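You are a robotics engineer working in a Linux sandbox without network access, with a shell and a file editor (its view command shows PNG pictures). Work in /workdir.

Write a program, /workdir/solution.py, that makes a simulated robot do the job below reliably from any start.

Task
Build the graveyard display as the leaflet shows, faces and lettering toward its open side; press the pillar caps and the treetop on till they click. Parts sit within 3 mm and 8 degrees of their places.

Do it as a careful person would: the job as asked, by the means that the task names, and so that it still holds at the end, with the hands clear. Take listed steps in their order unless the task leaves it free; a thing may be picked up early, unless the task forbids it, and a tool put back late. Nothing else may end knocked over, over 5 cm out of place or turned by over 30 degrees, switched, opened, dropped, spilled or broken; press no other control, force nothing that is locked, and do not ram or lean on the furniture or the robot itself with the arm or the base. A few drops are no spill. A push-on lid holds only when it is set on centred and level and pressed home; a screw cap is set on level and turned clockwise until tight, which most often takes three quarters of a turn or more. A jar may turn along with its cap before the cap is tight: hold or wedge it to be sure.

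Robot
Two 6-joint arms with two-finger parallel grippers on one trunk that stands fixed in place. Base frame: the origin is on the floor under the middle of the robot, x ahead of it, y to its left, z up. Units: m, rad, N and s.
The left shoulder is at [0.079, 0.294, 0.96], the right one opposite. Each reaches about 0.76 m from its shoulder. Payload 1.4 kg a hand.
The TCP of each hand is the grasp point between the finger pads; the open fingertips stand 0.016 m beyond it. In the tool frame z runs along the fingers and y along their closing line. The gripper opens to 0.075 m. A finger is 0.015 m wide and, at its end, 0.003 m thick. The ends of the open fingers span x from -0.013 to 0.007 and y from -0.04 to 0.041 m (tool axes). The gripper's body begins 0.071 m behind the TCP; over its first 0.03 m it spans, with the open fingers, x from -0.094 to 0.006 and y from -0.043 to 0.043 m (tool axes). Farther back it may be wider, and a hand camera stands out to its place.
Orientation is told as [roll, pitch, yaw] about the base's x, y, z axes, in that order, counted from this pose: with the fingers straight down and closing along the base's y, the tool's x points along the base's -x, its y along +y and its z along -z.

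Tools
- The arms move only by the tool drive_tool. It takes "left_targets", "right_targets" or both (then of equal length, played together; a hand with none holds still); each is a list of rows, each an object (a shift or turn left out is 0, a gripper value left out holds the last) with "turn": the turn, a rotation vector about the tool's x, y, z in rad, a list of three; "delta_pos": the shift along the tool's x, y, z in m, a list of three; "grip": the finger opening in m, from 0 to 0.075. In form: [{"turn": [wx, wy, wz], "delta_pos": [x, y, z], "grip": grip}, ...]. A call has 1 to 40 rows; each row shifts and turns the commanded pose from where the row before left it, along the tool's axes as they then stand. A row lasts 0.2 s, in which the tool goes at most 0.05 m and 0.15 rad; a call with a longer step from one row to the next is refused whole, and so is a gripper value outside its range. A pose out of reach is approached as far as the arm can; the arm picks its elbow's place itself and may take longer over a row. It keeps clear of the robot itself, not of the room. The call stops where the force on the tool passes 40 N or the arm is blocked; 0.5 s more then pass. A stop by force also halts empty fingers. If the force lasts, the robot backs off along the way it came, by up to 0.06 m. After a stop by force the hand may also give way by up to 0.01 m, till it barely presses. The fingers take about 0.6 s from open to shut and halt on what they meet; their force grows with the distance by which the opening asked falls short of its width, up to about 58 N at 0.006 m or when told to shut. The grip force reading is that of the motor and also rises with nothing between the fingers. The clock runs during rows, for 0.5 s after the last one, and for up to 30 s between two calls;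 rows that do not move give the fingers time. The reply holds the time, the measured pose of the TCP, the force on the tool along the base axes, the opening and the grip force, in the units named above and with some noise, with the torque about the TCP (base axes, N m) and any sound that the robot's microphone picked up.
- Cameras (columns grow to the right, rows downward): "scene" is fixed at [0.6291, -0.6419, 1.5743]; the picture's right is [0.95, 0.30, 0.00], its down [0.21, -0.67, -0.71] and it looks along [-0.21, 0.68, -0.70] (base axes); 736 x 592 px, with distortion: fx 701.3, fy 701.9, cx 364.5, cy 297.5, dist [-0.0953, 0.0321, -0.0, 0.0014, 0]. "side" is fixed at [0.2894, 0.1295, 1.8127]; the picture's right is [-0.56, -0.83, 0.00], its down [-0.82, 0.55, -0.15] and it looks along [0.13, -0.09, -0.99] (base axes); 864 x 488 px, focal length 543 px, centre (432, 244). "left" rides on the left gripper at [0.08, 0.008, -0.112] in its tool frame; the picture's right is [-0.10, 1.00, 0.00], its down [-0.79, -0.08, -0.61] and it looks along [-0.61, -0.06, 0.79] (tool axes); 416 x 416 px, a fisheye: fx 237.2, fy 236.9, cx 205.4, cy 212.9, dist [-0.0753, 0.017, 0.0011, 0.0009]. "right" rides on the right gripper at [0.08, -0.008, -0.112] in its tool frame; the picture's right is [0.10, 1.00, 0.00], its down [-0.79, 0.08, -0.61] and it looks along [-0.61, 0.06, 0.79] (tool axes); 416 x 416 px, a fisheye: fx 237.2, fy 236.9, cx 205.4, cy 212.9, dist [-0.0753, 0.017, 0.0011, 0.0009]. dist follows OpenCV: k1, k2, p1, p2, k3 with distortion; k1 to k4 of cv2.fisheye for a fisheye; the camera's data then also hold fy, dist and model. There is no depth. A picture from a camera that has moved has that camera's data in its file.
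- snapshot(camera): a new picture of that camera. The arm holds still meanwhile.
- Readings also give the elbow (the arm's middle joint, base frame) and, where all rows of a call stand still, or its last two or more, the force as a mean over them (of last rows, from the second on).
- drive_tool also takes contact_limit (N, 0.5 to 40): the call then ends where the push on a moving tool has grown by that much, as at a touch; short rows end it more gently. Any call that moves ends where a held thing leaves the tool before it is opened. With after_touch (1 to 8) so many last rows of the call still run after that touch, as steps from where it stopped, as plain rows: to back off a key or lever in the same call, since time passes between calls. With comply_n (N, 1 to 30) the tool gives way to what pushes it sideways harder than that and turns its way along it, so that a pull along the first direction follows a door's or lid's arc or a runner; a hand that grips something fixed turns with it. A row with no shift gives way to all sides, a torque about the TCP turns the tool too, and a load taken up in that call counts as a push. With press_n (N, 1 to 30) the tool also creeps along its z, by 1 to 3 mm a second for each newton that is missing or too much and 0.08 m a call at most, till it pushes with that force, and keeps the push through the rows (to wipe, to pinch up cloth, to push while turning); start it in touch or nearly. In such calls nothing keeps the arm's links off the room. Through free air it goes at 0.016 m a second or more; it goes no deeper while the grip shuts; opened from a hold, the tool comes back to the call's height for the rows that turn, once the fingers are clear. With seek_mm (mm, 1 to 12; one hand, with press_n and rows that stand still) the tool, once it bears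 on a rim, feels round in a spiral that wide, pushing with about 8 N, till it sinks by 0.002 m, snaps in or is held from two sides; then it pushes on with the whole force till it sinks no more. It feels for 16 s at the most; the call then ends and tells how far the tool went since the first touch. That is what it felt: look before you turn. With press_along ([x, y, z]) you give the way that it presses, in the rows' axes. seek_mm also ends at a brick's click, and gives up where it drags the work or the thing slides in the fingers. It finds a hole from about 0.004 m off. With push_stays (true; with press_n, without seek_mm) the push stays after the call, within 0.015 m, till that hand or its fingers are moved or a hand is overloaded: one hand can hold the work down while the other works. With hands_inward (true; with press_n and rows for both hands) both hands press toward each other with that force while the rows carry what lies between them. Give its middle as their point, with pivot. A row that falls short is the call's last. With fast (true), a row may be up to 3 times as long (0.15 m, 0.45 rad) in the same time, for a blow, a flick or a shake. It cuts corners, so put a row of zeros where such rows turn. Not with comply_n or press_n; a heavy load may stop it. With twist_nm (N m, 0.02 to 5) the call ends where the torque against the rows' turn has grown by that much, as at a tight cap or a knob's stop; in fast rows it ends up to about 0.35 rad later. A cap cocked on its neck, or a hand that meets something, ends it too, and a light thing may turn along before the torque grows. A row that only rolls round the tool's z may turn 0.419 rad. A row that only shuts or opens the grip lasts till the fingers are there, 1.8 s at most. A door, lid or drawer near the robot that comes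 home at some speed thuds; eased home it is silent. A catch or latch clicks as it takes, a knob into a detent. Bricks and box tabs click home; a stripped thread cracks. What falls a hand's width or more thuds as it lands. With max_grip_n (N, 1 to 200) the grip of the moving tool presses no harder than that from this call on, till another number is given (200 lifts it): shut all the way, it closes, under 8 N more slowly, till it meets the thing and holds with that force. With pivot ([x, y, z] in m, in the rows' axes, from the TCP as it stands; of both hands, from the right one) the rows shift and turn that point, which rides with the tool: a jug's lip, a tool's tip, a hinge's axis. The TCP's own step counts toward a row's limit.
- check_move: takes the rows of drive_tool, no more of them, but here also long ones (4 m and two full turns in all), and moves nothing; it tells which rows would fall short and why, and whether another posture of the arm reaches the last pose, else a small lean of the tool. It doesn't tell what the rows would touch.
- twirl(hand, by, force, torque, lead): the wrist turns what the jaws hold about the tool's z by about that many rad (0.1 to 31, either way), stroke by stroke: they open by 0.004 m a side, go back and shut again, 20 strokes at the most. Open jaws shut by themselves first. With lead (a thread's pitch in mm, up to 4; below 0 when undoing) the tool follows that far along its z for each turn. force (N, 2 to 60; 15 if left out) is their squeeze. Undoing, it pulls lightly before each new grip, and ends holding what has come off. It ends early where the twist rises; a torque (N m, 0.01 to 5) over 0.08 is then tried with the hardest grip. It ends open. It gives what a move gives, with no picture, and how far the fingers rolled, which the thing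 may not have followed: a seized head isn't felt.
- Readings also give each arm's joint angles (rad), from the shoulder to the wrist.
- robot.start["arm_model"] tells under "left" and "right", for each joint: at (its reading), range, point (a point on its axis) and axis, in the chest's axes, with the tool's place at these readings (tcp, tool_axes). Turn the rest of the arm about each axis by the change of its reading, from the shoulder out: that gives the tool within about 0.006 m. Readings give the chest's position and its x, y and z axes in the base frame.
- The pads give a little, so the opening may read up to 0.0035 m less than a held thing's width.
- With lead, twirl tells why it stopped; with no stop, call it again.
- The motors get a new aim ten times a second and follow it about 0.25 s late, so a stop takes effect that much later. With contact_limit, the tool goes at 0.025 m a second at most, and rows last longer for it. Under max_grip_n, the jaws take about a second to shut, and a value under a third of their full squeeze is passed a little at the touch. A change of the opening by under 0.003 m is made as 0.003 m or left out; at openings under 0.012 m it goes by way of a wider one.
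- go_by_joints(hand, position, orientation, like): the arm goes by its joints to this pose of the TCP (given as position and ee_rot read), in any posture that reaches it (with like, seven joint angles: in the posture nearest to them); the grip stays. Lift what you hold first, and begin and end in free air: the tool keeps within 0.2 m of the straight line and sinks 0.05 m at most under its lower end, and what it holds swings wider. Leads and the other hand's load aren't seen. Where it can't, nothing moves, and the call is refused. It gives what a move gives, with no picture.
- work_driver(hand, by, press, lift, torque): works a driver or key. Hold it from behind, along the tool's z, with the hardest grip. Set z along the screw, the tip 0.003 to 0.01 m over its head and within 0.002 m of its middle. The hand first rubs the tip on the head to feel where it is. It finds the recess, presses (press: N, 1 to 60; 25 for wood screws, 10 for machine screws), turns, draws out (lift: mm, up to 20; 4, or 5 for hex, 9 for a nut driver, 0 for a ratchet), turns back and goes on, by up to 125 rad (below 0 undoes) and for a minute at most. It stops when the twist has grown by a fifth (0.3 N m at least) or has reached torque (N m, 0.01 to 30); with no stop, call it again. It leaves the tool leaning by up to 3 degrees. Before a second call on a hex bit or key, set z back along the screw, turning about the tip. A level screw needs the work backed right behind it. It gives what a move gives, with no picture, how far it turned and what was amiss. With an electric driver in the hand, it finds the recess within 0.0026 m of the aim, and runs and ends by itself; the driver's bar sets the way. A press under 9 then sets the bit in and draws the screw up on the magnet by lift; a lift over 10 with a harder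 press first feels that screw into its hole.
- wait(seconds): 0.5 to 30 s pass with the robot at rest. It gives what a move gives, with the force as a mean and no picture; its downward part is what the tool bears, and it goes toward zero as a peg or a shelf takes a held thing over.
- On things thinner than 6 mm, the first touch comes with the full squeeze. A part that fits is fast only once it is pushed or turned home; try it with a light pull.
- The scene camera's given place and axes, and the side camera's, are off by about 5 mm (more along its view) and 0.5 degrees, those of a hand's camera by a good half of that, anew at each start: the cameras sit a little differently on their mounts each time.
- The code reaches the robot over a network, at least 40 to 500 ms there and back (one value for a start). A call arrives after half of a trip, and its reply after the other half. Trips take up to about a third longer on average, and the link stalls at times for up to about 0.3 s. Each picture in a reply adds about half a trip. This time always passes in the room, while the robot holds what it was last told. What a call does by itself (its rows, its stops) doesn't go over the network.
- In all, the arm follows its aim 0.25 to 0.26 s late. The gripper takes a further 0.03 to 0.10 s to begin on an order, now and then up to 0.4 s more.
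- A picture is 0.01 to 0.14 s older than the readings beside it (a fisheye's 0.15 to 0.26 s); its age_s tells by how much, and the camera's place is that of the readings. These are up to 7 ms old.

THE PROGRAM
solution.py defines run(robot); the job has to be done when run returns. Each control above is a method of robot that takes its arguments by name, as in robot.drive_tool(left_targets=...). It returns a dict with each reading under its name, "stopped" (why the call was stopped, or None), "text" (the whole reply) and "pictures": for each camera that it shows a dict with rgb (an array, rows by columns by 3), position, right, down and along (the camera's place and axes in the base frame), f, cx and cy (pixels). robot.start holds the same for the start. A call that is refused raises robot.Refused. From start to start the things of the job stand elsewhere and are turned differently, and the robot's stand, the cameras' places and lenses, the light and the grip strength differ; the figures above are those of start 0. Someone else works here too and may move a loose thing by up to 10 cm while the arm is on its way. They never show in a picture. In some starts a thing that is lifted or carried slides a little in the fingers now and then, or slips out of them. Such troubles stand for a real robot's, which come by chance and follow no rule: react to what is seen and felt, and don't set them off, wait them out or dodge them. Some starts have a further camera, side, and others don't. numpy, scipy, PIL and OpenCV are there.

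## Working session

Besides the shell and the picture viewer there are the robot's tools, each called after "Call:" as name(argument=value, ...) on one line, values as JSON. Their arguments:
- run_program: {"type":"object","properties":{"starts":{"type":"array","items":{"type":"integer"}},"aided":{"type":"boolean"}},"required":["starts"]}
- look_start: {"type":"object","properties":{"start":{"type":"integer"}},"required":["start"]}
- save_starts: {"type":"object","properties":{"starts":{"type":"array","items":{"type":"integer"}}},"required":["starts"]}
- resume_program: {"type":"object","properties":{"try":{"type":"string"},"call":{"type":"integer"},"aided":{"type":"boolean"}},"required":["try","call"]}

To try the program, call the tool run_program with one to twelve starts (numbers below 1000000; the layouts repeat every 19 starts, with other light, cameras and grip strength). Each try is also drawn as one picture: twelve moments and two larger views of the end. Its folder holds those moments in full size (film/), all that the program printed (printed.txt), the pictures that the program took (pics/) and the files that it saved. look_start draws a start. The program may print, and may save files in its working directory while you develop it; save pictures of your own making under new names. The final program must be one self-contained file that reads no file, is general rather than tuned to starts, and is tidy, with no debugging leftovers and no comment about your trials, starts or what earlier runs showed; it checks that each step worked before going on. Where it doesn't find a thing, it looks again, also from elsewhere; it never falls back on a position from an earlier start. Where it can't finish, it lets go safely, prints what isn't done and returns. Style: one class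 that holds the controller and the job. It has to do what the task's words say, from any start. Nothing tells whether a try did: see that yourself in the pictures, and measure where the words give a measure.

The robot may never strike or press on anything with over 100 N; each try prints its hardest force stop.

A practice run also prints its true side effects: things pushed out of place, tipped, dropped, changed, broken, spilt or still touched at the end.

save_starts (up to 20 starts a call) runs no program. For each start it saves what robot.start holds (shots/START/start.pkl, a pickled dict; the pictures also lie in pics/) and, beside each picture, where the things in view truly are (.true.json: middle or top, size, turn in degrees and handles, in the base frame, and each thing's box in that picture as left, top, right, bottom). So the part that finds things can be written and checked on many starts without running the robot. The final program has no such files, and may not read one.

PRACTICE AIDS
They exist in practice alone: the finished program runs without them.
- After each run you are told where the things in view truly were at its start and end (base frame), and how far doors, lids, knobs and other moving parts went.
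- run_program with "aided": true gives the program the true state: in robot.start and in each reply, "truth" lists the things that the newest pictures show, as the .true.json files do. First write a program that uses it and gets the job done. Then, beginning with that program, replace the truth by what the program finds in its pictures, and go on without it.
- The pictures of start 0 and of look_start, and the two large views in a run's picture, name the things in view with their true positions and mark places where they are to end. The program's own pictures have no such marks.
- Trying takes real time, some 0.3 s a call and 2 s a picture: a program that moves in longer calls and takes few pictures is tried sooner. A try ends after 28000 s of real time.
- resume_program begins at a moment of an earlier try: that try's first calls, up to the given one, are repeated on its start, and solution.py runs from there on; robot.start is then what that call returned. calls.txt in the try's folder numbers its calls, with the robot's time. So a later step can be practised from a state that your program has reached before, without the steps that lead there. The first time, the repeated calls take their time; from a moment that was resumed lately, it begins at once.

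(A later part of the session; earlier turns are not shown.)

```bash
cd /workdir; cat src/c_vision.py src/d_arms.py
```

```text
# ---------------------------------------------------------------- cameras

SUBPIXELS = np.array([[0.125, -0.375], [0.375, 0.125], [-0.125, 0.375], [-0.375, -0.125]])
LUMA = np.array([0.299, 0.587, 0.114], np.float32)
HUE_BLUR = 1.15
STRESS_HUE = (2.2 * np.eye(3) - 1.2 * LUMA).astype(np.float32)


def to_pixels(lens, points):
    """Pixels of points given in the camera's frame."""
    x, y, z = np.moveaxis(np.asarray(points, float), -1, 0)
    k = lens.dist
    if lens.fisheye:
        radius = np.hypot(x, y) + 1e-12
        angle = np.minimum(np.arctan2(radius, z), 1.7)
        a2 = angle * angle
        scale = angle * (1 + a2 * (k[0] + a2 * (k[1] + a2 * (k[2] + a2 * k[3])))) / radius
        x, y = x * scale, y * scale
    else:
        z = np.maximum(z, 1e-3)
        x, y = x / z, y / z
        r2 = np.minimum(x * x + y * y, 1.5)
        scale = 1 + r2 * (k[0] + r2 * (k[1] + r2 * k[4]))
        x, y = (x * scale + 2 * k[2] * x * y + k[3] * (r2 + 2 * x * x),
                y * scale + 2 * k[3] * x * y + k[2] * (r2 + 2 * y * y))
    return np.stack([lens.fx * x + lens.cx, lens.fy * y + lens.cy], -1)


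def to_rays(lens, pixels):
    """Unit rays, in the camera's frame, through pixels."""
    pixels = np.asarray(pixels, float)
    x, y = (pixels[..., 0] - lens.cx) / lens.fx, (pixels[..., 1] - lens.cy) / lens.fy
    k = lens.dist
    if lens.fisheye:
        radius = np.hypot(x, y) + 1e-12
        angle = radius
        for _ in range(8):
            a2 = angle * angle
            angle = radius / (1 + a2 * (k[0] + a2 * (k[1] + a2 * (k[2] + a2 * k[3]))))
        return np.stack([np.sin(angle) * x / radius, np.sin(angle) * y / radius, np.cos(angle)], -1)
    a, b = x, y
    for _ in range(6):
        r2 = a * a + b * b
        scale = 1 + r2 * (k[0] + r2 * (k[1] + r2 * k[4]))
        a, b = ((x - 2 * k[2] * a * b - k[3] * (r2 + 2 * a * a)) / scale,
                (y - 2 * k[3] * a * b - k[2] * (r2 + 2 * b * b)) / scale)
    rays = np.stack([a, b, np.ones_like(a)], -1)
    return rays / np.linalg.norm(rays, axis=-1, keepdims=True)


def make_lens(picture):
    height, width = picture["rgb"].shape[:2]
    dist = picture.get("dist")
    lens = Record(fx=picture["f"], fy=picture.get("fy", picture["f"]), cx=picture["cx"] - 0.5,
                  cy=picture["cy"] - 0.5, dist=np.zeros(5) if dist is None else np.r_[dist, 0.0], width=width,
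                  height=height, fisheye=picture.get("model") == "fisheye", blur=0.6)
    grid = np.stack(np.meshgrid(np.arange(width), np.arange(height)), -1)
    lens.centre_rays = to_rays(lens, grid).astype(np.float32)
    lens.rays = np.empty((3, 4, height, width), np.float32)
    for i, offset in enumerate(SUBPIXELS):
        lens.rays[:, i] = np.moveaxis(to_rays(lens, grid + offset), -1, 0)
    along_u, along_v = np.gradient(lens.centre_rays, axis=1), np.gradient(lens.centre_rays, axis=0)
    area = np.sum(np.cross(along_u, along_v) * lens.centre_rays, -1, keepdims=True)
    lens.du = np.cross(along_v, lens.centre_rays) / area
    lens.dv = np.cross(lens.centre_rays, along_u) / area
    lens.usable = np.ones((height, width), bool)
    if lens.fisheye:
        lens.usable = np.hypot(grid[..., 0] - lens.cx, grid[..., 1] - lens.cy) < 0.555 * width
    return lens


def given_pose(picture):
    u, _, vt = np.linalg.svd(np.array([picture["right"], picture["down"], picture["along"]], float).T)
    return pose(picture["position"], u @ vt)


def pixel_box(lens, points, margin, within=None):
    """Left, top, right and bottom of the pixels that points in the camera's frame cover, or None."""
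    pixels = to_pixels(lens, points)
    within = within or (0, 0, lens.width, lens.height)
    low, high = pixels.min(0) - margin, pixels.max(0) + margin + 1
    box = (max(int(low[0]), within[0]), max(int(low[1]), within[1]),
           min(int(high[0]), within[2]), min(int(high[1]), within[3]))
    return box if box[2] > box[0] and box[3] > box[1] and points[:, 2].max() > 0.01 else None


# ---------------------------------------------------------------- drawing models

def pierce(part, place, rays):
    """Nearness (1 / distance) at which rays enter and leave a convex solid; low bits hold the face."""
    normals = part.normals @ place[:3, :3].T
    gaps = part.offsets + normals @ place[:3, 3]
    gaps[np.abs(gaps) < 1e-7] = 1e-7
    order = np.argsort(gaps > 0, kind="stable").astype(np.int32)
    facing = int(np.sum(gaps < 0))
    nearness = (normals / gaps[:, None])[order].astype(np.float32) @ rays.reshape(3, -1)
    bits = nearness.view(np.int32)
    bits &= ~255
    bits |= order[:, None]
    shape = rays.shape[1:]
    enter = bits[:facing].min(0) if facing else np.zeros(bits.shape[1], np.int32)
    return enter.reshape(shape), np.maximum(bits[facing:].max(0), 0).reshape(shape)


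def draw(lens, bodies, box, fine=True):
    """Nearness and face number (0 for none) that each subpixel in the box sees of the bodies."""
    samples = slice(0, 4 if fine else 1)
    size = (samples.stop, box[3] - box[1], box[2] - box[0])
    nearest, faces = np.zeros(size, np.int32), np.zeros(size, np.int32)
    first = 1
    for body in bodies:
        shape, place = body.shape, body.place
        if pixel_box(lens, apply(place, shape.frame), 3, box):
            for part in shape.solids:
                own = pixel_box(lens, apply(place, part.outline), 1.5, box)
                if not own:
                    continue
                enter, leave = pierce(part, place, lens.rays[:, samples, own[1]:own[3], own[0]:own[2]])
                face = (enter & 255) + (first + part.first)
                for hole in part.holes:
                    cut = pixel_box(lens, apply(place, hole.outline), 1.5, own)
                    if cut:
                        start, end = pierce(hole, place, lens.rays[:, samples, cut[1]:cut[3], cut[0]:cut[2]])
                        area = np.s_[:, cut[1] - own[1]:cut[3] - own[1], cut[0] - own[0]:cut[2] - own[0]]
                        through = (start >= enter[area]) & (end < enter[area])
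                        np.copyto(enter[area], end, where=through)
                        np.copyto(face[area], (end & 255) + (first + hole.first), where=through)
                area = np.s_[:, own[1] - box[1]:own[3] - box[1], own[0] - box[0]:own[2] - box[0]]
                seen = (enter > leave) & (enter > nearest[area])
                np.copyto(nearest[area], enter, where=seen)
                np.copyto(faces[area], face, where=seen)
        first += len(shape.normals)
    return nearest.view(np.float32), faces


def blurred(image, sigma):
    return cv2.GaussianBlur(image, (0, 0), sigma, borderType=cv2.BORDER_REPLICATE)


def as_filmed(image, sigma):
    """The image as a camera with this blur gives it; cameras blur hue more than brightness."""
    hue = blurred(image, np.hypot(sigma, HUE_BLUR))
    return hue + (blurred(image @ LUMA, sigma) - hue @ LUMA)[..., None]


def smoothed(image, sigma):
    size = 2 * int(1.2 * sigma) + 1
    for _ in range(2):
        image = cv2.blur(image, (size, size), borderType=cv2.BORDER_REPLICATE)
    return image


def make_palette(bodies, view):
    """Starting colours of all faces: paint, lit from above, in the camera's cast."""
    up = view.pose[2, :3]
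    owner = np.concatenate([[0]] + [np.full(len(b.shape.normals), i + 1) for i, b in enumerate(bodies)])
    paint = np.concatenate([[0]] + [b.shape.paints for b in bodies])
    rise = np.concatenate([[1.0]] + [b.shape.normals @ (b.place[:3, :3].T @ up) for b in bodies])
    return Record(owner=owner, group=owner * len(PAINTS) + paint, count=len(bodies) + 1,
                  base=(PAINT_COLOURS[paint] * view.cast * (0.72 + 0.28 * rise[:, None])).astype(np.float32),
                  shade=np.zeros(len(owner)), tint=np.zeros(((len(bodies) + 1) * len(PAINTS), 3)), light=None)


def imitate(image, usable, faces, palette, sigma, reach, rounds, freedom=1.0):
    """Paint the drawn faces so that they look like the image. Returns the painting and pixel weights.

    Faces get their own brightness, paints their own tint, every body a smooth field of light, and
    the background a smooth field of colour."""
    count, (height, width) = palette.count, faces.shape[1:]
    owners = palette.owner[faces]
    present = np.flatnonzero(np.bincount(owners.ravel(), minlength=count))
    cover = {k: (owners == k).mean(0, dtype=np.float32) for k in present}
    spread = {k: blurred(cover[k], sigma) for k in present}
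    lookup = owners * (height * width) + np.arange(height * width).reshape(height, width)
    scale = 3.0 + 0.05 * blurred(image, 2.0).sum(-1) / 3
    fresh = palette.light is None
    if fresh:
        palette.light = np.ones((count, height, width), np.float32)
        pure = (spread[0] ** 6 if 0 in spread else 0) * usable + np.float32(1e-6)
        wide = smoothed(image * pure[..., None], 3 * reach) / smoothed(pure, 3 * reach)[..., None]
        palette.ground = ((smoothed(image * pure[..., None], reach) + 0.02 * wide)
                          / (smoothed(pure, reach) + 0.02)[..., None])
    for step in range(rounds + 1):
        colours = palette.base * np.exp(palette.shade[:, None] + palette.tint[palette.group]).astype(np.float32)
        colours[0] = 0
        light = palette.light.ravel()[lookup]
        painting = (colours.take(faces, 0) * light[..., None]).mean(0)
        if 0 in cover:
            painting += cover[0][..., None] * palette.ground
        painting = as_filmed(painting, sigma)
        error = image - painting
        stressed = cv2.transform(error, STRESS_HUE)
        misfit = np.einsum("ijk,ijk->ij", stressed, stressed) / (3 * scale * scale)
        weight = usable / (1 + misfit / (40.0 if fresh and step < 2 else 6.0))
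        if step == rounds:
            return Record(painting=painting, error=stressed, weight=weight / (scale * scale), misfit=misfit,
                          spread=spread)
        bright = painting.sum(-1) + 12
        ratio = np.clip(error.sum(-1) / bright, -0.7, 1.0)
        if 0 in cover:
            share = weight * spread[0] ** 2
            palette.ground += (smoothed(error * share[..., None], reach)
                               / (smoothed(share, reach) + 0.02)[..., None])
        for k in present[present > 0]:
            share = weight * spread[k] ** 2
            if fresh and step == 0:
                change = np.sum(share * ratio * bright) / (np.sum(share * bright) + 1)
            else:
                change = 0.6 * smoothed(share * ratio, reach) / (smoothed(share, reach) + 0.05)
            palette.light[k] *= 1 + change
        if fresh and step == 0:
            continue
        seen, group = faces[0].ravel(), palette.group[faces[0]].ravel()
        share = (weight * bright / bright.mean()).ravel()
        stiff = 3.0 / freedom
        palette.shade += 0.6 * ((np.bincount(seen, share * ratio.ravel(), len(colours)) - stiff * palette.shade)
                                / (np.bincount(seen, share, len(colours)) + stiff))
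        hue = ((error - ratio[..., None] * painting) * (3 / bright[..., None])).reshape(-1, 3)
        total = np.bincount(group, share, len(palette.tint))
        stiff = (5.0 + 0.15 * total) / freedom
        for c in range(3):
            palette.tint[:, c] += ((np.bincount(group, share * hue[:, c], len(total)) - stiff * palette.tint[:, c])
                                   / (total + stiff))


def pose_equations(lens, box, nearness, faces, palette, copy, index, origin):
    """Normal equations for the nudge of one body that makes the painting more like the image."""
    kernel = np.ones((5, 5), np.uint8)
    own = palette.owner[faces] == index + 1
    mine = cv2.dilate(np.where(own, nearness, 0).max(0), kernel)
    others = cv2.dilate(np.where(own, 0, nearness).max(0), kernel)
    painting = cv2.transform(copy.painting, STRESS_HUE)
    slope_u = cv2.Sobel(painting, cv2.CV_32F, 1, 0, ksize=1, scale=0.5, borderType=cv2.BORDER_REPLICATE)
    slope_v = cv2.Sobel(painting, cv2.CV_32F, 0, 1, ksize=1, scale=0.5, borderType=cv2.BORDER_REPLICATE)
    sharp = np.einsum("ijk,ijk->ij", slope_u, slope_u) + np.einsum("ijk,ijk->ij", slope_v, slope_v)
    rows, columns = np.nonzero((mine > 0) & (mine >= others) & (sharp * copy.weight > 0.05))
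    at = (rows + box[1], columns + box[0])
    near = mine[rows, columns, None]
    arm = lens.centre_rays[at] / near - origin
    pull = -(slope_u[rows, columns, :, None] * lens.du[at][:, None]
             + slope_v[rows, columns, :, None] * lens.dv[at][:, None]) * near[..., None]
    jacobian = np.concatenate([pull, np.cross(arm[:, None], pull)], -1).reshape(-1, 6)
    weighted = jacobian * np.repeat(copy.weight[rows, columns], 3)[:, None]
    return weighted.T @ jacobian, weighted.T @ copy.error[rows, columns].ravel()


def match(view, bodies, box, levels):
    """Nudge the bodies that have a prior (mean pose and information) until their drawing fits the view.

    levels lists the extra blur of each round, in pixels. Each such body gets its evidence."""
    lens = view.lens
    area = np.s_[box[1]:box[3], box[0]:box[2]]
    sharp = view.image[area]
    usable = view.usable[area].astype(np.float32)
    palette = make_palette(bodies, view)
    for extra in levels:
        image = blurred(sharp, extra) if extra else sharp
        nearness, faces = draw(lens, bodies, box, fine=extra < 1.2)
        copy = imitate(image, usable, faces, palette, np.hypot(lens.blur, extra), 3.0 + 3 * extra,
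                       3 if palette.light is None else 1, freedom=1 / (1 + extra * extra))
        for index, body in enumerate(bodies):
            if body.prior is None:
                continue
            normal, pull = pose_equations(lens, box, nearness, faces, palette, copy, index, body.place[:3, 3])
            trust = 0.05 / (1 + extra)
            body.evidence = Record(place=body.place, information=0.7 * trust * normal, pull=trust * pull)
            mean, information = body.prior
            step = np.linalg.solve(body.evidence.information + information,
                                   body.evidence.pull + information @ difference(mean, body.place))
            limit = (1.5 + 1.5 * extra) * norm(body.place[:3, 3]) / lens.fx
            moved = norm(np.cross(step[:3], body.place[:3, 3])) / norm(body.place[:3, 3])
            body.place = nudged(body.place, step * min(1.0, limit / (moved + 0.5 * body.shape.radius * norm(step[3:]) + 1e-9)))
    copy.faces, copy.palette, copy.box = faces, palette, box
    return copy


def model_spread(thing, place):
    """Covariance of the error that a thing's imperfect model leaves in its fitted pose."""
    middle = apply(place, thing.shape.middle)
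    spread = np.diag([(0.08 * MM) ** 2] * 3 + [(0.15 * MM / thing.shape.radius) ** 2] * 3)
    spread[:3, :3] += np.outer(middle, middle) * (0.08 * MM / thing.shape.radius) ** 2
    if thing.kind.turns == ROUND:
        spread[3:, 3:] += np.outer(place[:3, 2], place[:3, 2]) * 100
    back = lever(place[:3, 3] - middle)
    return back @ spread @ back.T


def sighting(origin, frame, evidence, spread):
    """Evidence on a frame's pose as seen from origin, weakened by a further spread."""
    keep = np.linalg.inv(np.eye(6) + evidence.information @ spread)
    information = keep @ evidence.information
    return Record(origin=origin, frame=frame, place=evidence.place, information=(information + information.T) / 2,
                  pull=keep @ evidence.pull)


# ---------------------------------------------------------------- the arms

JOINT_LOW = np.array([-2.583, -1.536, 0.035, -1.536, 0.035, -2.059])
JOINT_HIGH = np.array([3.019, 2.059, 3.054, 1.536, 3.107, 2.059])
JOINT_READINGS = [0, 1, 3, 4, 5, 6]
JOINT_LAG = np.array([4.0, 16.0, 10.0, 9.5, 9.5, 7.3]) * 1e-3
UPPER_ARM, FOREARM, ELBOW_BEND = 0.264, np.hypot(0.245, 0.06), np.arctan2(0.06, 0.245)
WRIST_TO_TOOL = np.array([0.044, 0, 0.1664])
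LINK_MASSES = [(1, (0, 0, 0.13), 1.2), (2, (-0.05, 0, 0.12), 0.9), (3, (0, 0, 0.06), 0.4), (4, (0, 0, 0.03), 0.35),
               (5, (0.005, 0, 0.07), 0.7)]
CAMERA_MOUNTS = {1: pose((0.08, 0.008, -0.1116), turn((-0.4950, -0.5468, 1.6012))),
                 -1: pose((0.08, -0.008, -0.1116), turn((-0.5330, -0.4824, 1.4158)))}
DOWNWARD = np.diag([-1.0, 1.0, -1.0])

# What lies between a joint's reading and its true angle, in mrad, as mean and spread: wander with the
# posture, offset, sag per N m, play against the last motion, and play taken up by the wrist's weight.
FLAW_MEANS = np.r_[np.zeros(12), 0.74, 0, 5, 6, -2.7, -0.8, -0.1, -0.4, -1.2, -0.8, 2.2, 0.9, 0.7] * 1e-3
FLAW_SPREADS = np.r_[0.6, 0.6, 0.7, 1.5, 1.5, 1.5, 7, 9, 9, 40, 25, 40, 0.3, 0.7, 1.4, 6, 0.9, 0.5, 0.4, 0.6, 0.8, 0.8,
                     1, 0.7, 0.7] * 1e-3


def arm_root(side):
    return pose((0.06, 0.3 * side, 0.96))


def arm_frames(side, q):
    """The frames of the six joints and of the tool, from the arm's root."""
    steps = [pose((0, 0, 0), rot_z(-side * q[0])), pose((0.02, 0, 0), rot_y(q[1])),
             pose((0, 0, UPPER_ARM), rot_y(q[2])), pose((-0.06, 0, 0.245), rot_y(q[3])),
             pose((0, 0, 0.074), rot_x(-side * (q[4] - np.pi / 2))), pose((0, 0, 0), rot_z(-side * q[5])),
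             pose(WRIST_TO_TOOL)]
    frames = [steps[0]]
    for step in steps[1:]:
        frames.append(frames[-1] @ step)
    return np.array(frames)


def joint_axes(side, frames):
    return np.array([-side * UP, frames[1, :3, 1], frames[2, :3, 1], frames[3, :3, 1], -side * frames[4, :3, 0],
                     -side * frames[5, :3, 2]])


def arm_jacobian(side, frames):
    axes = joint_axes(side, frames)
    return np.vstack([np.cross(axes, frames[6, :3, 3] - frames[:6, :3, 3]).T, axes.T])


def solve_arm(side, tools):
    """Joint angles for tool poses given from the arm's root, and how much the stretched arm has to spare."""
    turns = tools[..., :3, :3]
    wrist = tools[..., :3, 3] - turns @ WRIST_TO_TOOL
    bearing = np.arctan2(wrist[..., 1], wrist[..., 0])
    c, s = np.cos(bearing)[..., None], np.sin(bearing)[..., None]
    ahead, across = c * turns[..., 0, :] + s * turns[..., 1, :], c * turns[..., 1, :] - s * turns[..., 0, :]
    swing = np.arcsin(np.clip(-across[..., 2], -1, 1))
    pitch = np.arctan2(ahead[..., 2], turns[..., 2, 2]) % (2 * np.pi)
    roll = np.arctan2(across[..., 0], across[..., 1])
    x = np.hypot(wrist[..., 0], wrist[..., 1]) - 0.02 - 0.074 * np.sin(pitch)
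    y = wrist[..., 2] - 0.074 * np.cos(pitch)
    span = np.hypot(x, y)
    bend = np.arccos(np.clip((span ** 2 - UPPER_ARM ** 2 - FOREARM ** 2) / (2 * UPPER_ARM * FOREARM), -1, 1))
    shoulder = np.arctan2(x, y) - np.arctan2(FOREARM * np.sin(bend), UPPER_ARM + FOREARM * np.cos(bend))
    q = np.stack([-side * bearing, shoulder, bend + ELBOW_BEND, pitch - shoulder - bend - ELBOW_BEND,
                  np.pi / 2 - side * swing, -side * roll], -1)
    return q, UPPER_ARM + FOREARM - span


def flaw_table(side, q, way):
    """The matrix that turns an arm's flaws into errors of its joint angles."""
    frames = arm_frames(side, q)
    moments = np.zeros((6, 3))
    for link, centre, mass in LINK_MASSES:
        moments[:link + 1] += 9.81 * mass * (apply(frames[link], centre) - frames[:link + 1, :3, 3])
    axes = joint_axes(side, frames)
    load = moments[:, 0] * axes[:, 1] - moments[:, 1] * axes[:, 0]
    return np.hstack([np.eye(6), np.eye(6), np.diag(load)[:, 1:5], np.diag(way), np.diag(np.tanh(load / 0.03))[:, 3:]])


def hand_turn(bearing, tilt):
    """A hand that points down, then is tilted so that its fingers reach out toward the bearing."""
    return rot_z(bearing) @ rot_y(-tilt) @ DOWNWARD


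def lever(offset):
    """The matrix that carries a nudge about one point over to a point this far from it."""
    out = np.eye(6)
    out[:3, 3:] = -skew(offset)
    return out


def both(rotation):
    return np.kron(np.eye(2), rotation)
```

```bash
cd /workdir; cat src/e_core.py; cat tools/dev.py tools/mk.sh
```

```text
# ---------------------------------------------------------------- the controller and the job

class Builder:
    """Builds the graveyard display. One filter estimates the arms' flaws and the places of all things."""

    def __init__(self, robot):
        self.robot = robot
        self.covariance = np.zeros((0, 0))
        self.frames = []
        self.things = []
        self.plinth = None
        self.arms = [self.add_arm("left", 1), self.add_arm("right", -1)]
        self.read(robot.start)

    # ------------------------------------------------------------ estimation

    def add_state(self, covariance):
        first = len(self.covariance)
        self.covariance = block_diag(self.covariance, covariance)
        return slice(first, len(self.covariance))

    def add_frame(self, parent, place, spreads):
        frame = Record(slot=self.add_state(np.diag(np.square(spreads))), parent=parent, place=place)
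        self.frames.append(frame)
        return frame

    def add_arm(self, name, side):
        start = self.robot.start
        angles = np.array(start[name + "_joint angles"])[JOINT_READINGS]
        arm = Record(slot=self.add_state(np.diag(FLAW_SPREADS ** 2)), name=name, side=side, flaws=FLAW_MEANS.copy(),
                     angles=angles, command=angles, doubt=0.3, way=np.zeros(6), bias=np.zeros(3), held=None,
                     lens=make_lens(start["pictures"][name]), cast=np.ones(3), palm=None)
        arm.root = self.add_frame(None, nudged(arm_root(side), np.array([0, 0, 0, 0, -0.011, 0])),
                                  [1 * MM, 1 * MM, 3 * MM, 0.007, 0.007, 0.001])
        arm.camera = self.add_frame(arm, CAMERA_MOUNTS[side], [3.5 * MM, 3.5 * MM, 4.5 * MM, 0.005, 0.005, 0.005])
        return arm

    def add_thing(self, kind, place, spreads):
        thing = self.add_frame(None, place, spreads)
        thing.kind, thing.shape = kind, kind.shape
        self.things.append(thing)
        return thing

    def locate(self, frame):
        """The pose of a frame (of an arm: its tool) in the room, and how it depends on the filter's state."""
        if frame is None:
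            return np.eye(4), np.zeros((6, len(self.covariance)))
        if hasattr(frame, "angles"):
            table = flaw_table(frame.side, frame.angles, frame.way)
            joints = arm_frames(frame.side, frame.angles + table @ frame.flaws)
            parent, local, own = frame.root, joints[6], arm_jacobian(frame.side, joints) @ table
        else:
            parent, local, own = frame.parent, frame.place, np.eye(6)
        base, jacobian = self.locate(parent)
        place = base @ local
        jacobian = lever(place[:3, 3] - base[:3, 3]) @ jacobian
        jacobian[:, frame.slot] = both(base[:3, :3]) @ own
        return place, jacobian

    def where(self, frame):
        return self.locate(frame)[0]

    def relate(self, origin, frame):
        """Like locate, but as seen from another frame."""
        base, base_jacobian = self.locate(origin)
        place, jacobian = self.locate(frame)
        return (inverse(base) @ place,
                both(base[:3, :3].T) @ (jacobian - lever(place[:3, 3] - base[:3, 3]) @ base_jacobian))

    def attach(self, thing, parent):
        thing.place, jacobian = self.relate(parent, thing)
        thing.parent = parent
        self.covariance[thing.slot] = jacobian @ self.covariance
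        self.covariance[:, thing.slot] = self.covariance @ jacobian.T

    def loosen(self, thing, spreads):
        self.covariance[thing.slot, thing.slot] += np.diag(np.square(spreads))

    def reset(self, thing, parent, place, spreads):
        thing.parent, thing.place = parent, place
        self.covariance[thing.slot] = self.covariance[:, thing.slot] = 0
        self.loosen(thing, spreads)

    def fuse(self, sightings):
        """Take in sightings: each gives evidence on the pose of a frame as seen from its origin."""
        information = block_diag(*[s.information for s in sightings])
        total = np.zeros(len(self.covariance))
        for _ in range(3):
            relations = [self.relate(s.origin, s.frame) for s in sightings]
            jacobian = np.vstack([r[1] for r in relations])
            pull = np.concatenate([s.pull + s.information @ difference(s.place, r[0])
                                   for s, r in zip(sightings, relations)])
            shared = self.covariance @ jacobian.T
            gain = shared @ np.linalg.inv(np.eye(len(pull)) + information @ jacobian @ shared)
            step = gain @ (pull + information @ jacobian @ total) - total
            total += step
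            for arm in self.arms:
                arm.flaws += step[arm.slot]
            for frame in self.frames:
                frame.place = nudged(frame.place, step[frame.slot])
            if np.abs(step).max() < 0.003:
                break
        self.covariance -= gain @ information @ shared.T
        self.covariance = (self.covariance + self.covariance.T) / 2

    # ------------------------------------------------------------ readings and motion

    def read(self, reply):
        for arm in self.arms:
            name = arm.name + "_"
            angles = np.array(reply[name + "joint angles"])[JOINT_READINGS]
            arm.position = np.array(reply[name + "position"]) - arm_root(arm.side)[:3, 3]
            frames = arm_frames(arm.side, angles)
            slope = arm_jacobian(arm.side, frames)[:3]
            angles = angles + slope.T @ np.linalg.solve(slope @ slope.T + 0.01 * np.eye(3),
                                                        arm.position - arm.bias - frames[6, :3, 3])
            change = angles - arm.angles
            if np.abs(change).max() > 0.003 or norm(slope @ change) > 0.4 * MM:
                arm.way = np.where(np.abs(change) > 0.003, np.sign(change), arm.way)
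                arm.angles = angles
                self.wander(arm, np.exp(-norm(change) / 0.6))
            arm.gap = reply[name + "finger_gap"]
            arm.squeeze = reply[name + "grip_force"]
            arm.force = np.array(reply.get(name + "mean force") or reply[name + "ft_force"])

    def wander(self, arm, kept):
        own = slice(arm.slot.start, arm.slot.start + 6)
        arm.flaws[:6] *= kept
        self.covariance[own] *= kept
        self.covariance[:, own] *= kept
        self.covariance[own, own] += np.diag((1 - kept * kept) * FLAW_SPREADS[:6] ** 2)

    def readings_for(self, arm, tool, way):
        """The joint readings at which the tool truly has this pose."""
        q = solve_arm(arm.side, inverse(arm.root.place) @ tool)[0]
        return q - flaw_table(arm.side, q - arm.flaws[6:12], way) @ arm.flaws

    def send(self, arm, commands, grip=None, **options):
        """Drive through commanded joint angles, one row each."""
        poses = [arm_frames(arm.side, q)[6] for q in [arm.command] + list(commands)]
        steps = [inverse(a) @ b for a, b in zip(poses, poses[1:])]
        rows = [{"delta_pos": step[:3, 3].round(7).tolist(), "turn": turn_vector(step[:3, :3]).round(7).tolist()}
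                for step in steps]
        if grip is not None:
            rows[0]["grip"] = float(grip)
        reply = self.robot.drive_tool(**{arm.name + "_targets": rows}, **options)
        arm.command = commands[-1]
        self.read(reply)
        return reply

    def follow(self, arm, path, rest=0, **options):
        """Move along joint readings, one row each, leading each joint by its friction."""
        way = np.sign(arm.command - arm.angles)
        commands, before, run = [], arm.angles, np.zeros(6)
        for i, q in enumerate(path):
            ahead = path[min(i + 2, len(path) - 1)] - before
            way = np.where(np.abs(ahead) > 0.002, np.sign(ahead), way)
            run = np.where(way * (q - before) >= 0, run, 0) + q - before
            commands.append(q + way * JOINT_LAG)
            before = q
        commands = self.paced(arm, commands) + commands[-1:] * rest
        for first in range(0, len(commands), 40):
            reply = self.send(arm, commands[first:first + 40], **options)
            if reply["stopped"] or "out of reach" in reply["text"]:
                arm.command, arm.doubt = arm.angles + arm.way * JOINT_LAG, 1.0
                return reply
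        arm.command = arm.command + arm.doubt * (np.abs(run) > 0.04) * (arm.angles - path[-1])
        arm.doubt = max(0.15, 0.6 * arm.doubt)
        return reply

    @staticmethod
    def paced(arm, commands):
        """The commands, with others put in where a step is too long for a row."""
        out = [arm.command]
        for q in commands:
            start = out[-1]
            for count in range(1, 99):
                between = np.linspace(start, q, count + 1)
                poses = [arm_frames(arm.side, b)[6] for b in between]
                steps = np.array([difference(a, b) for a, b in zip(poses, poses[1:])])
                if np.linalg.norm(steps[:, :3], axis=1).max() < 0.045 and np.linalg.norm(steps[:, 3:], axis=1).max() < 0.14:
                    break
            out += list(between[1:])
        return out[1:]

    def swing(self, arm, tool, rest=0, **options):
        """Move the tool to a pose, all joints evenly."""
        goal = self.readings_for(arm, tool, np.zeros(6))
        goal = self.readings_for(arm, tool, np.sign(goal - arm.angles))
        return self.follow(arm, [goal], rest, **options)

    def glide(self, arm, tool, rows=4, rest=0, **options):
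        """Move the tool to a pose in a straight line, easing in."""
        start = self.where(arm)
        step = difference(tool, start)
        way = np.sign(self.readings_for(arm, tool, arm.way) - arm.angles)
        shares = np.sin(np.linspace(0, np.pi / 2, rows + 1)[1:])
        return self.follow(arm, [self.readings_for(arm, nudged(start, k * step), way) for k in shares], rest, **options)

    def set_grip(self, arm, gap, **options):
        return self.send(arm, [arm.command], grip=gap, **options)

    # ------------------------------------------------------------ seeing

    def snapshot(self, arm):
        picture = self.robot.snapshot(camera=arm.name)["pictures"][arm.name]
        tool = inverse(arm_root(arm.side)) @ given_pose(picture) @ inverse(CAMERA_MOUNTS[arm.side])
        arm.angles, arm.bias = solve_arm(arm.side, tool)[0], arm.position - tool[:3, 3]
        view = Record(arm=arm, lens=arm.lens, image=picture["rgb"].astype(np.float32), pose=self.where(arm.camera),
                      cast=arm.cast, usable=arm.lens.usable.copy())
        palm = draw(arm.lens, [Record(shape=PALM, place=inverse(arm.camera.place))], (0, 0, *view.usable.shape), False)
        view.usable &= cv2.dilate((palm[1][0] > 0).astype(np.uint8), np.ones((15, 15))) == 0
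        return view

    def study_hand(self, arm):
        """Find how the camera sits on the hand from the fingers in its picture."""
        view = self.snapshot(arm)
        place = inverse(arm.camera.place)
        hand = Record(shape=hand_shape(arm.side, arm.gap), place=place,
                      prior=(place, np.diag(np.array([0.004] * 3 + [0.005] * 3) ** -2)))
        copy = match(view, [hand], (40, 150, 390, 370), [5, 5, 4, 3, 2, 2, 1, 1, 0, 0, 0])
        self.fuse([sighting(arm.camera, arm, hand.evidence, np.diag(np.array([0.5 * MM] * 3 + [0.003] * 3) ** 2))])
        return view, copy

    def fit(self, view, thing):
        """Fit one thing's model to a view, starting from what the filter expects."""
        arm, lens = view.arm, view.lens
        place, jacobian = self.relate(arm.camera, thing)
        spread = jacobian @ self.covariance @ jacobian.T + np.diag(np.array([0.3 * MM] * 3 + [0.003] * 3) ** 2)
        corners = apply(place, thing.shape.frame)
        values, vectors = np.linalg.eigh(spread)
        doubt = max(np.abs(to_pixels(lens, apply(nudged(place, v), thing.shape.frame)) - to_pixels(lens, corners)).mean()
                    for v in (vectors * np.sqrt(values)).T)
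        box = pixel_box(lens, corners, 8 + 4 * min(doubt, 8))
        if box is None:
            return None
        own = list(thing.shape.solids)
        scenery = []
        for other in self.things:
            if other.parent is thing:
                own += moved(other.shape.solids, other.place)
            elif other is not thing:
                seen = inverse(view.pose) @ self.where(other)
                if pixel_box(lens, apply(seen, other.shape.frame), 0, box):
                    scenery += moved(other.shape.solids, seen)
        body = Record(shape=model(moved(own, np.eye(4))), place=place, prior=(place, np.linalg.inv(4 * spread)))
        bodies = [body, Record(shape=hand_shape(arm.side, arm.gap), place=inverse(arm.camera.place), prior=None)]
        if scenery:
            bodies.append(Record(shape=model(scenery), place=np.eye(4), prior=None))
        levels = [level for level in (8, 8, 6, 6, 4, 4, 3, 2, 2, 1.5) if level < 2.5 * doubt] + [1, 0.5, 0, 0]
        copy = match(view, bodies, box, levels)
        mine = (copy.spread.get(1, 0) > 0.3) & view.usable[box[1]:box[3], box[0]:box[2]]
        if mine.sum() < 30:
            return None
        found = sighting(arm.camera, thing, body.evidence, model_spread(thing, body.place))
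        found.misfit = float(np.mean(np.log1p(copy.misfit[mine] / 6)))
        found.copy, found.pixels = copy, int(mine.sum())
        step = difference(body.place, place)
        found.surprise = float(np.sqrt(step @ np.linalg.solve(spread, step)))
        return found

    def look(self, arm, things):
        view = self.snapshot(arm)
        results = []
        for thing in things:
            view.pose = self.where(arm.camera)
            found = self.fit(view, thing)
            if found and found.misfit < 0.6:
                self.fuse([found])
            results.append(found)
        return view, results


# ======================= dev harness
import pickle, os
np.set_printoptions(precision=2, suppress=True, linewidth=200)
D6 = np.array([1e3] * 3 + [1 / DEG] * 3)
def extra(r): return [l for l in r['text'].split('\n') if not (l.startswith(('left_', 'right_', 'chest', 't:', 'drive_tool t', 'wait t', 'go_by_joints t')) or 'joints allow' in l)]
def show(im, s=4, g=0.7):
    im = (255 * (np.clip(im, 0, 255) / 255.) ** g).astype(np.uint8)[::-1, ::-1, ::-1]
    return cv2.resize(im, None, fx=s, fy=s, interpolation=cv2.INTER_CUBIC if s >= 1 else cv2.INTER_AREA)
def trio(v, c, s=3):
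    b = c.box; return np.hstack([show(v.image[b[1]:b[3], b[0]:b[2]], s), show(c.painting, s), show(128 + 3 * c.error * v.usable[b[1]:b[3], b[0]:b[2], None], s, 1)])
class Tap:
    def __init__(s, robot): s.r = robot; s.start = robot.start; s.Refused = robot.Refused; s.n = 0; s.log = []; s.truth = robot.start.get('truth'); s.t = 0
    def __getattr__(s, name):
        f = getattr(s.r, name)
        def g(**k):
            r = f(**k); s.n += 1; s.t = r.get('t', s.t)
            if r.get('truth'): s.truth = r['truth']
            s.log.append((s.n, name, k, {a: b for a, b in r.items() if a != 'pictures'}))
            return r
        return g
NAMES = {'plinth': 'plinth', 'yellow': 'yellow pumpkin', 'orange': 'orange pumpkin', 'mound': 'mound', 'cross': 'cross', 'headstone': 'headstone', 'doll': 'doll', 'ghost': 'ghost', 'trunk': 'trunk', 'pillar': 'pillar', 'fence': 'fence'}
def truths(T):
    T = T['things'] if isinstance(T, dict) else T
    return [([v for k, v in NAMES.items() if k in t['name']][0], pose([*t['centre'][:2], t['centre'][2] - t['size'][2] / 2], rot_z(t['yaw'] * DEG))) for t in T]
class Dev(Builder):
    def __init__(s, robot):
        Builder.__init__(s, Tap(robot))
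    def from_truth(s):
        for k, T in truths(s.robot.truth):
            T[2, 3] = TABLE + (.004 if k in ('fence', 'cross', 'trunk') else 0)
            t = s.add_thing(KINDS[k], T, [.003, .003, .0001, .001, .001, .05] if k != 'plinth' else [.003, .003, 1e-5, 1e-4, 1e-4, .02])
            if k == 'plinth': s.plinth = t
        f = s.all('fence'); P = np.mean([t.place for t in f], 0); P = pose([*P[:2, 3], TABLE], f[0].place[:3, :3]); s.add_thing(KINDS['rack'], P, [.002, .002, 1e-4, .001, .001, .02])
        c, t = s.all('cross')[0].place[:3, 3], s.all('trunk')[0].place[:3, 3]; d = (t - c) / norm(t - c)
        s.add_thing(KINDS['stand'], pose([*(c - .0075 * d)[:2], TABLE], rot_z(np.arctan2(d[1], d[0]))), [.002, .002, 1e-4, .001, .001, .02])
    def all(s, k): return [t for t in s.things if t.kind.name == k]
    def say(s, *a): print(s.robot.n, *a)
    def see(s, arm, things, tag=None):
        v, R = s.look(arm, things)
        s.say('see', arm.name, *[f'{t.kind.name} q{f.misfit:.2f} s{f.surprise:.1f}' if f else 'none' for t, f in zip(things, R)])
        if tag:
            for t, f in zip(things, R):
                if f: b = f.copy.box; cv2.imwrite(f'{s.robot.n:03d}_{tag}_{t.kind.name.split()[0]}.png', trio(v, f.copy, min(4, 420 / max(b[2] - b[0], b[3] - b[1]))))
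        return v, R
    def bearing(s, arm, p): d = np.asarray(p)[:2] - arm_root(arm.side)[:2, 3]; return np.arctan2(d[1], d[0])
    def park(s, arm): s.swing(arm, pose([.28, .45 * arm.side, .98], hand_turn(0, .26)))
    def calibrate(s, arm):
        s.swing(arm, pose([.36, .2 * arm.side, 1.03], hand_turn(0, 85 * DEG)), 3); s.study_hand(arm)
        c = s.plinth.place[:3, 3]; a = s.bearing(arm, c)
        for da, t, back, z, roll in ((0, 20, .1, .93, 0), (45, 10, .06, .88, 10), (-45, 10, .06, .88, -10), (-20, 40, .12, .87, 15), (20, 35, .12, .88, -15), (0, 0, .06, .86, 0)):
            b = a + da * DEG; T = pose([c[0] - back * np.cos(b), c[1] - back * np.sin(b), z], hand_turn(b, t * DEG) @ rot_x(roll * DEG))
            q, spare = solve_arm(arm.side, inverse(arm.root.place) @ T)
            if spare < .015 or min((q - JOINT_LOW).min(), (JOINT_HIGH - q).min()) < .1: continue
            s.swing(arm, T, 3); s.see(arm, [s.plinth])
        s.say('flaws', arm.flaws[6:12] * 1e3, 'mount', difference(arm.camera.place, CAMERA_MOUNTS[arm.side]) * D6)
    def keep(s, tag):
        r = s.robot; s.robot = None; L = [a.lens for a in s.arms]; K = [t.kind for t in s.things]
        for a in s.arms: a.lens = a.lens.blur
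        for t in s.things: t.kind = t.kind.name; t.shape = None
        pickle.dump(s.__dict__, open(f'state_{tag}.pkl', 'wb')); s.robot = r
        for a, l in zip(s.arms, L): a.lens = l
        for t, k in zip(s.things, K): t.kind = k; t.shape = k.shape
        s.say('kept', tag)
def restored(cls, robot, path):
    s = cls.__new__(cls); s.__dict__.update(pickle.load(open(path, 'rb'))); s.robot = Tap(robot)
    st = pickle.load(open('/workdir/shots/1/start.pkl', 'rb'))
    for a in s.arms: b = a.lens; a.lens = make_lens(st['pictures'][a.name]); a.lens.blur = b
    for t in s.things: t.kind = KINDS[t.kind]; t.shape = t.kind.shape
    return s
#!/bin/bash
cd /workdir; (echo "import os; os.environ['OPENBLAS_NUM_THREADS']='1'"; cat src/[a-y]_*.py tools/dev.py $1) > /workdir/solution.py; python -m pyflakes solution.py 2>/dev/null | grep -i undefined; python -c "import ast;ast.parse(open('/workdir/solution.py').read())"
```

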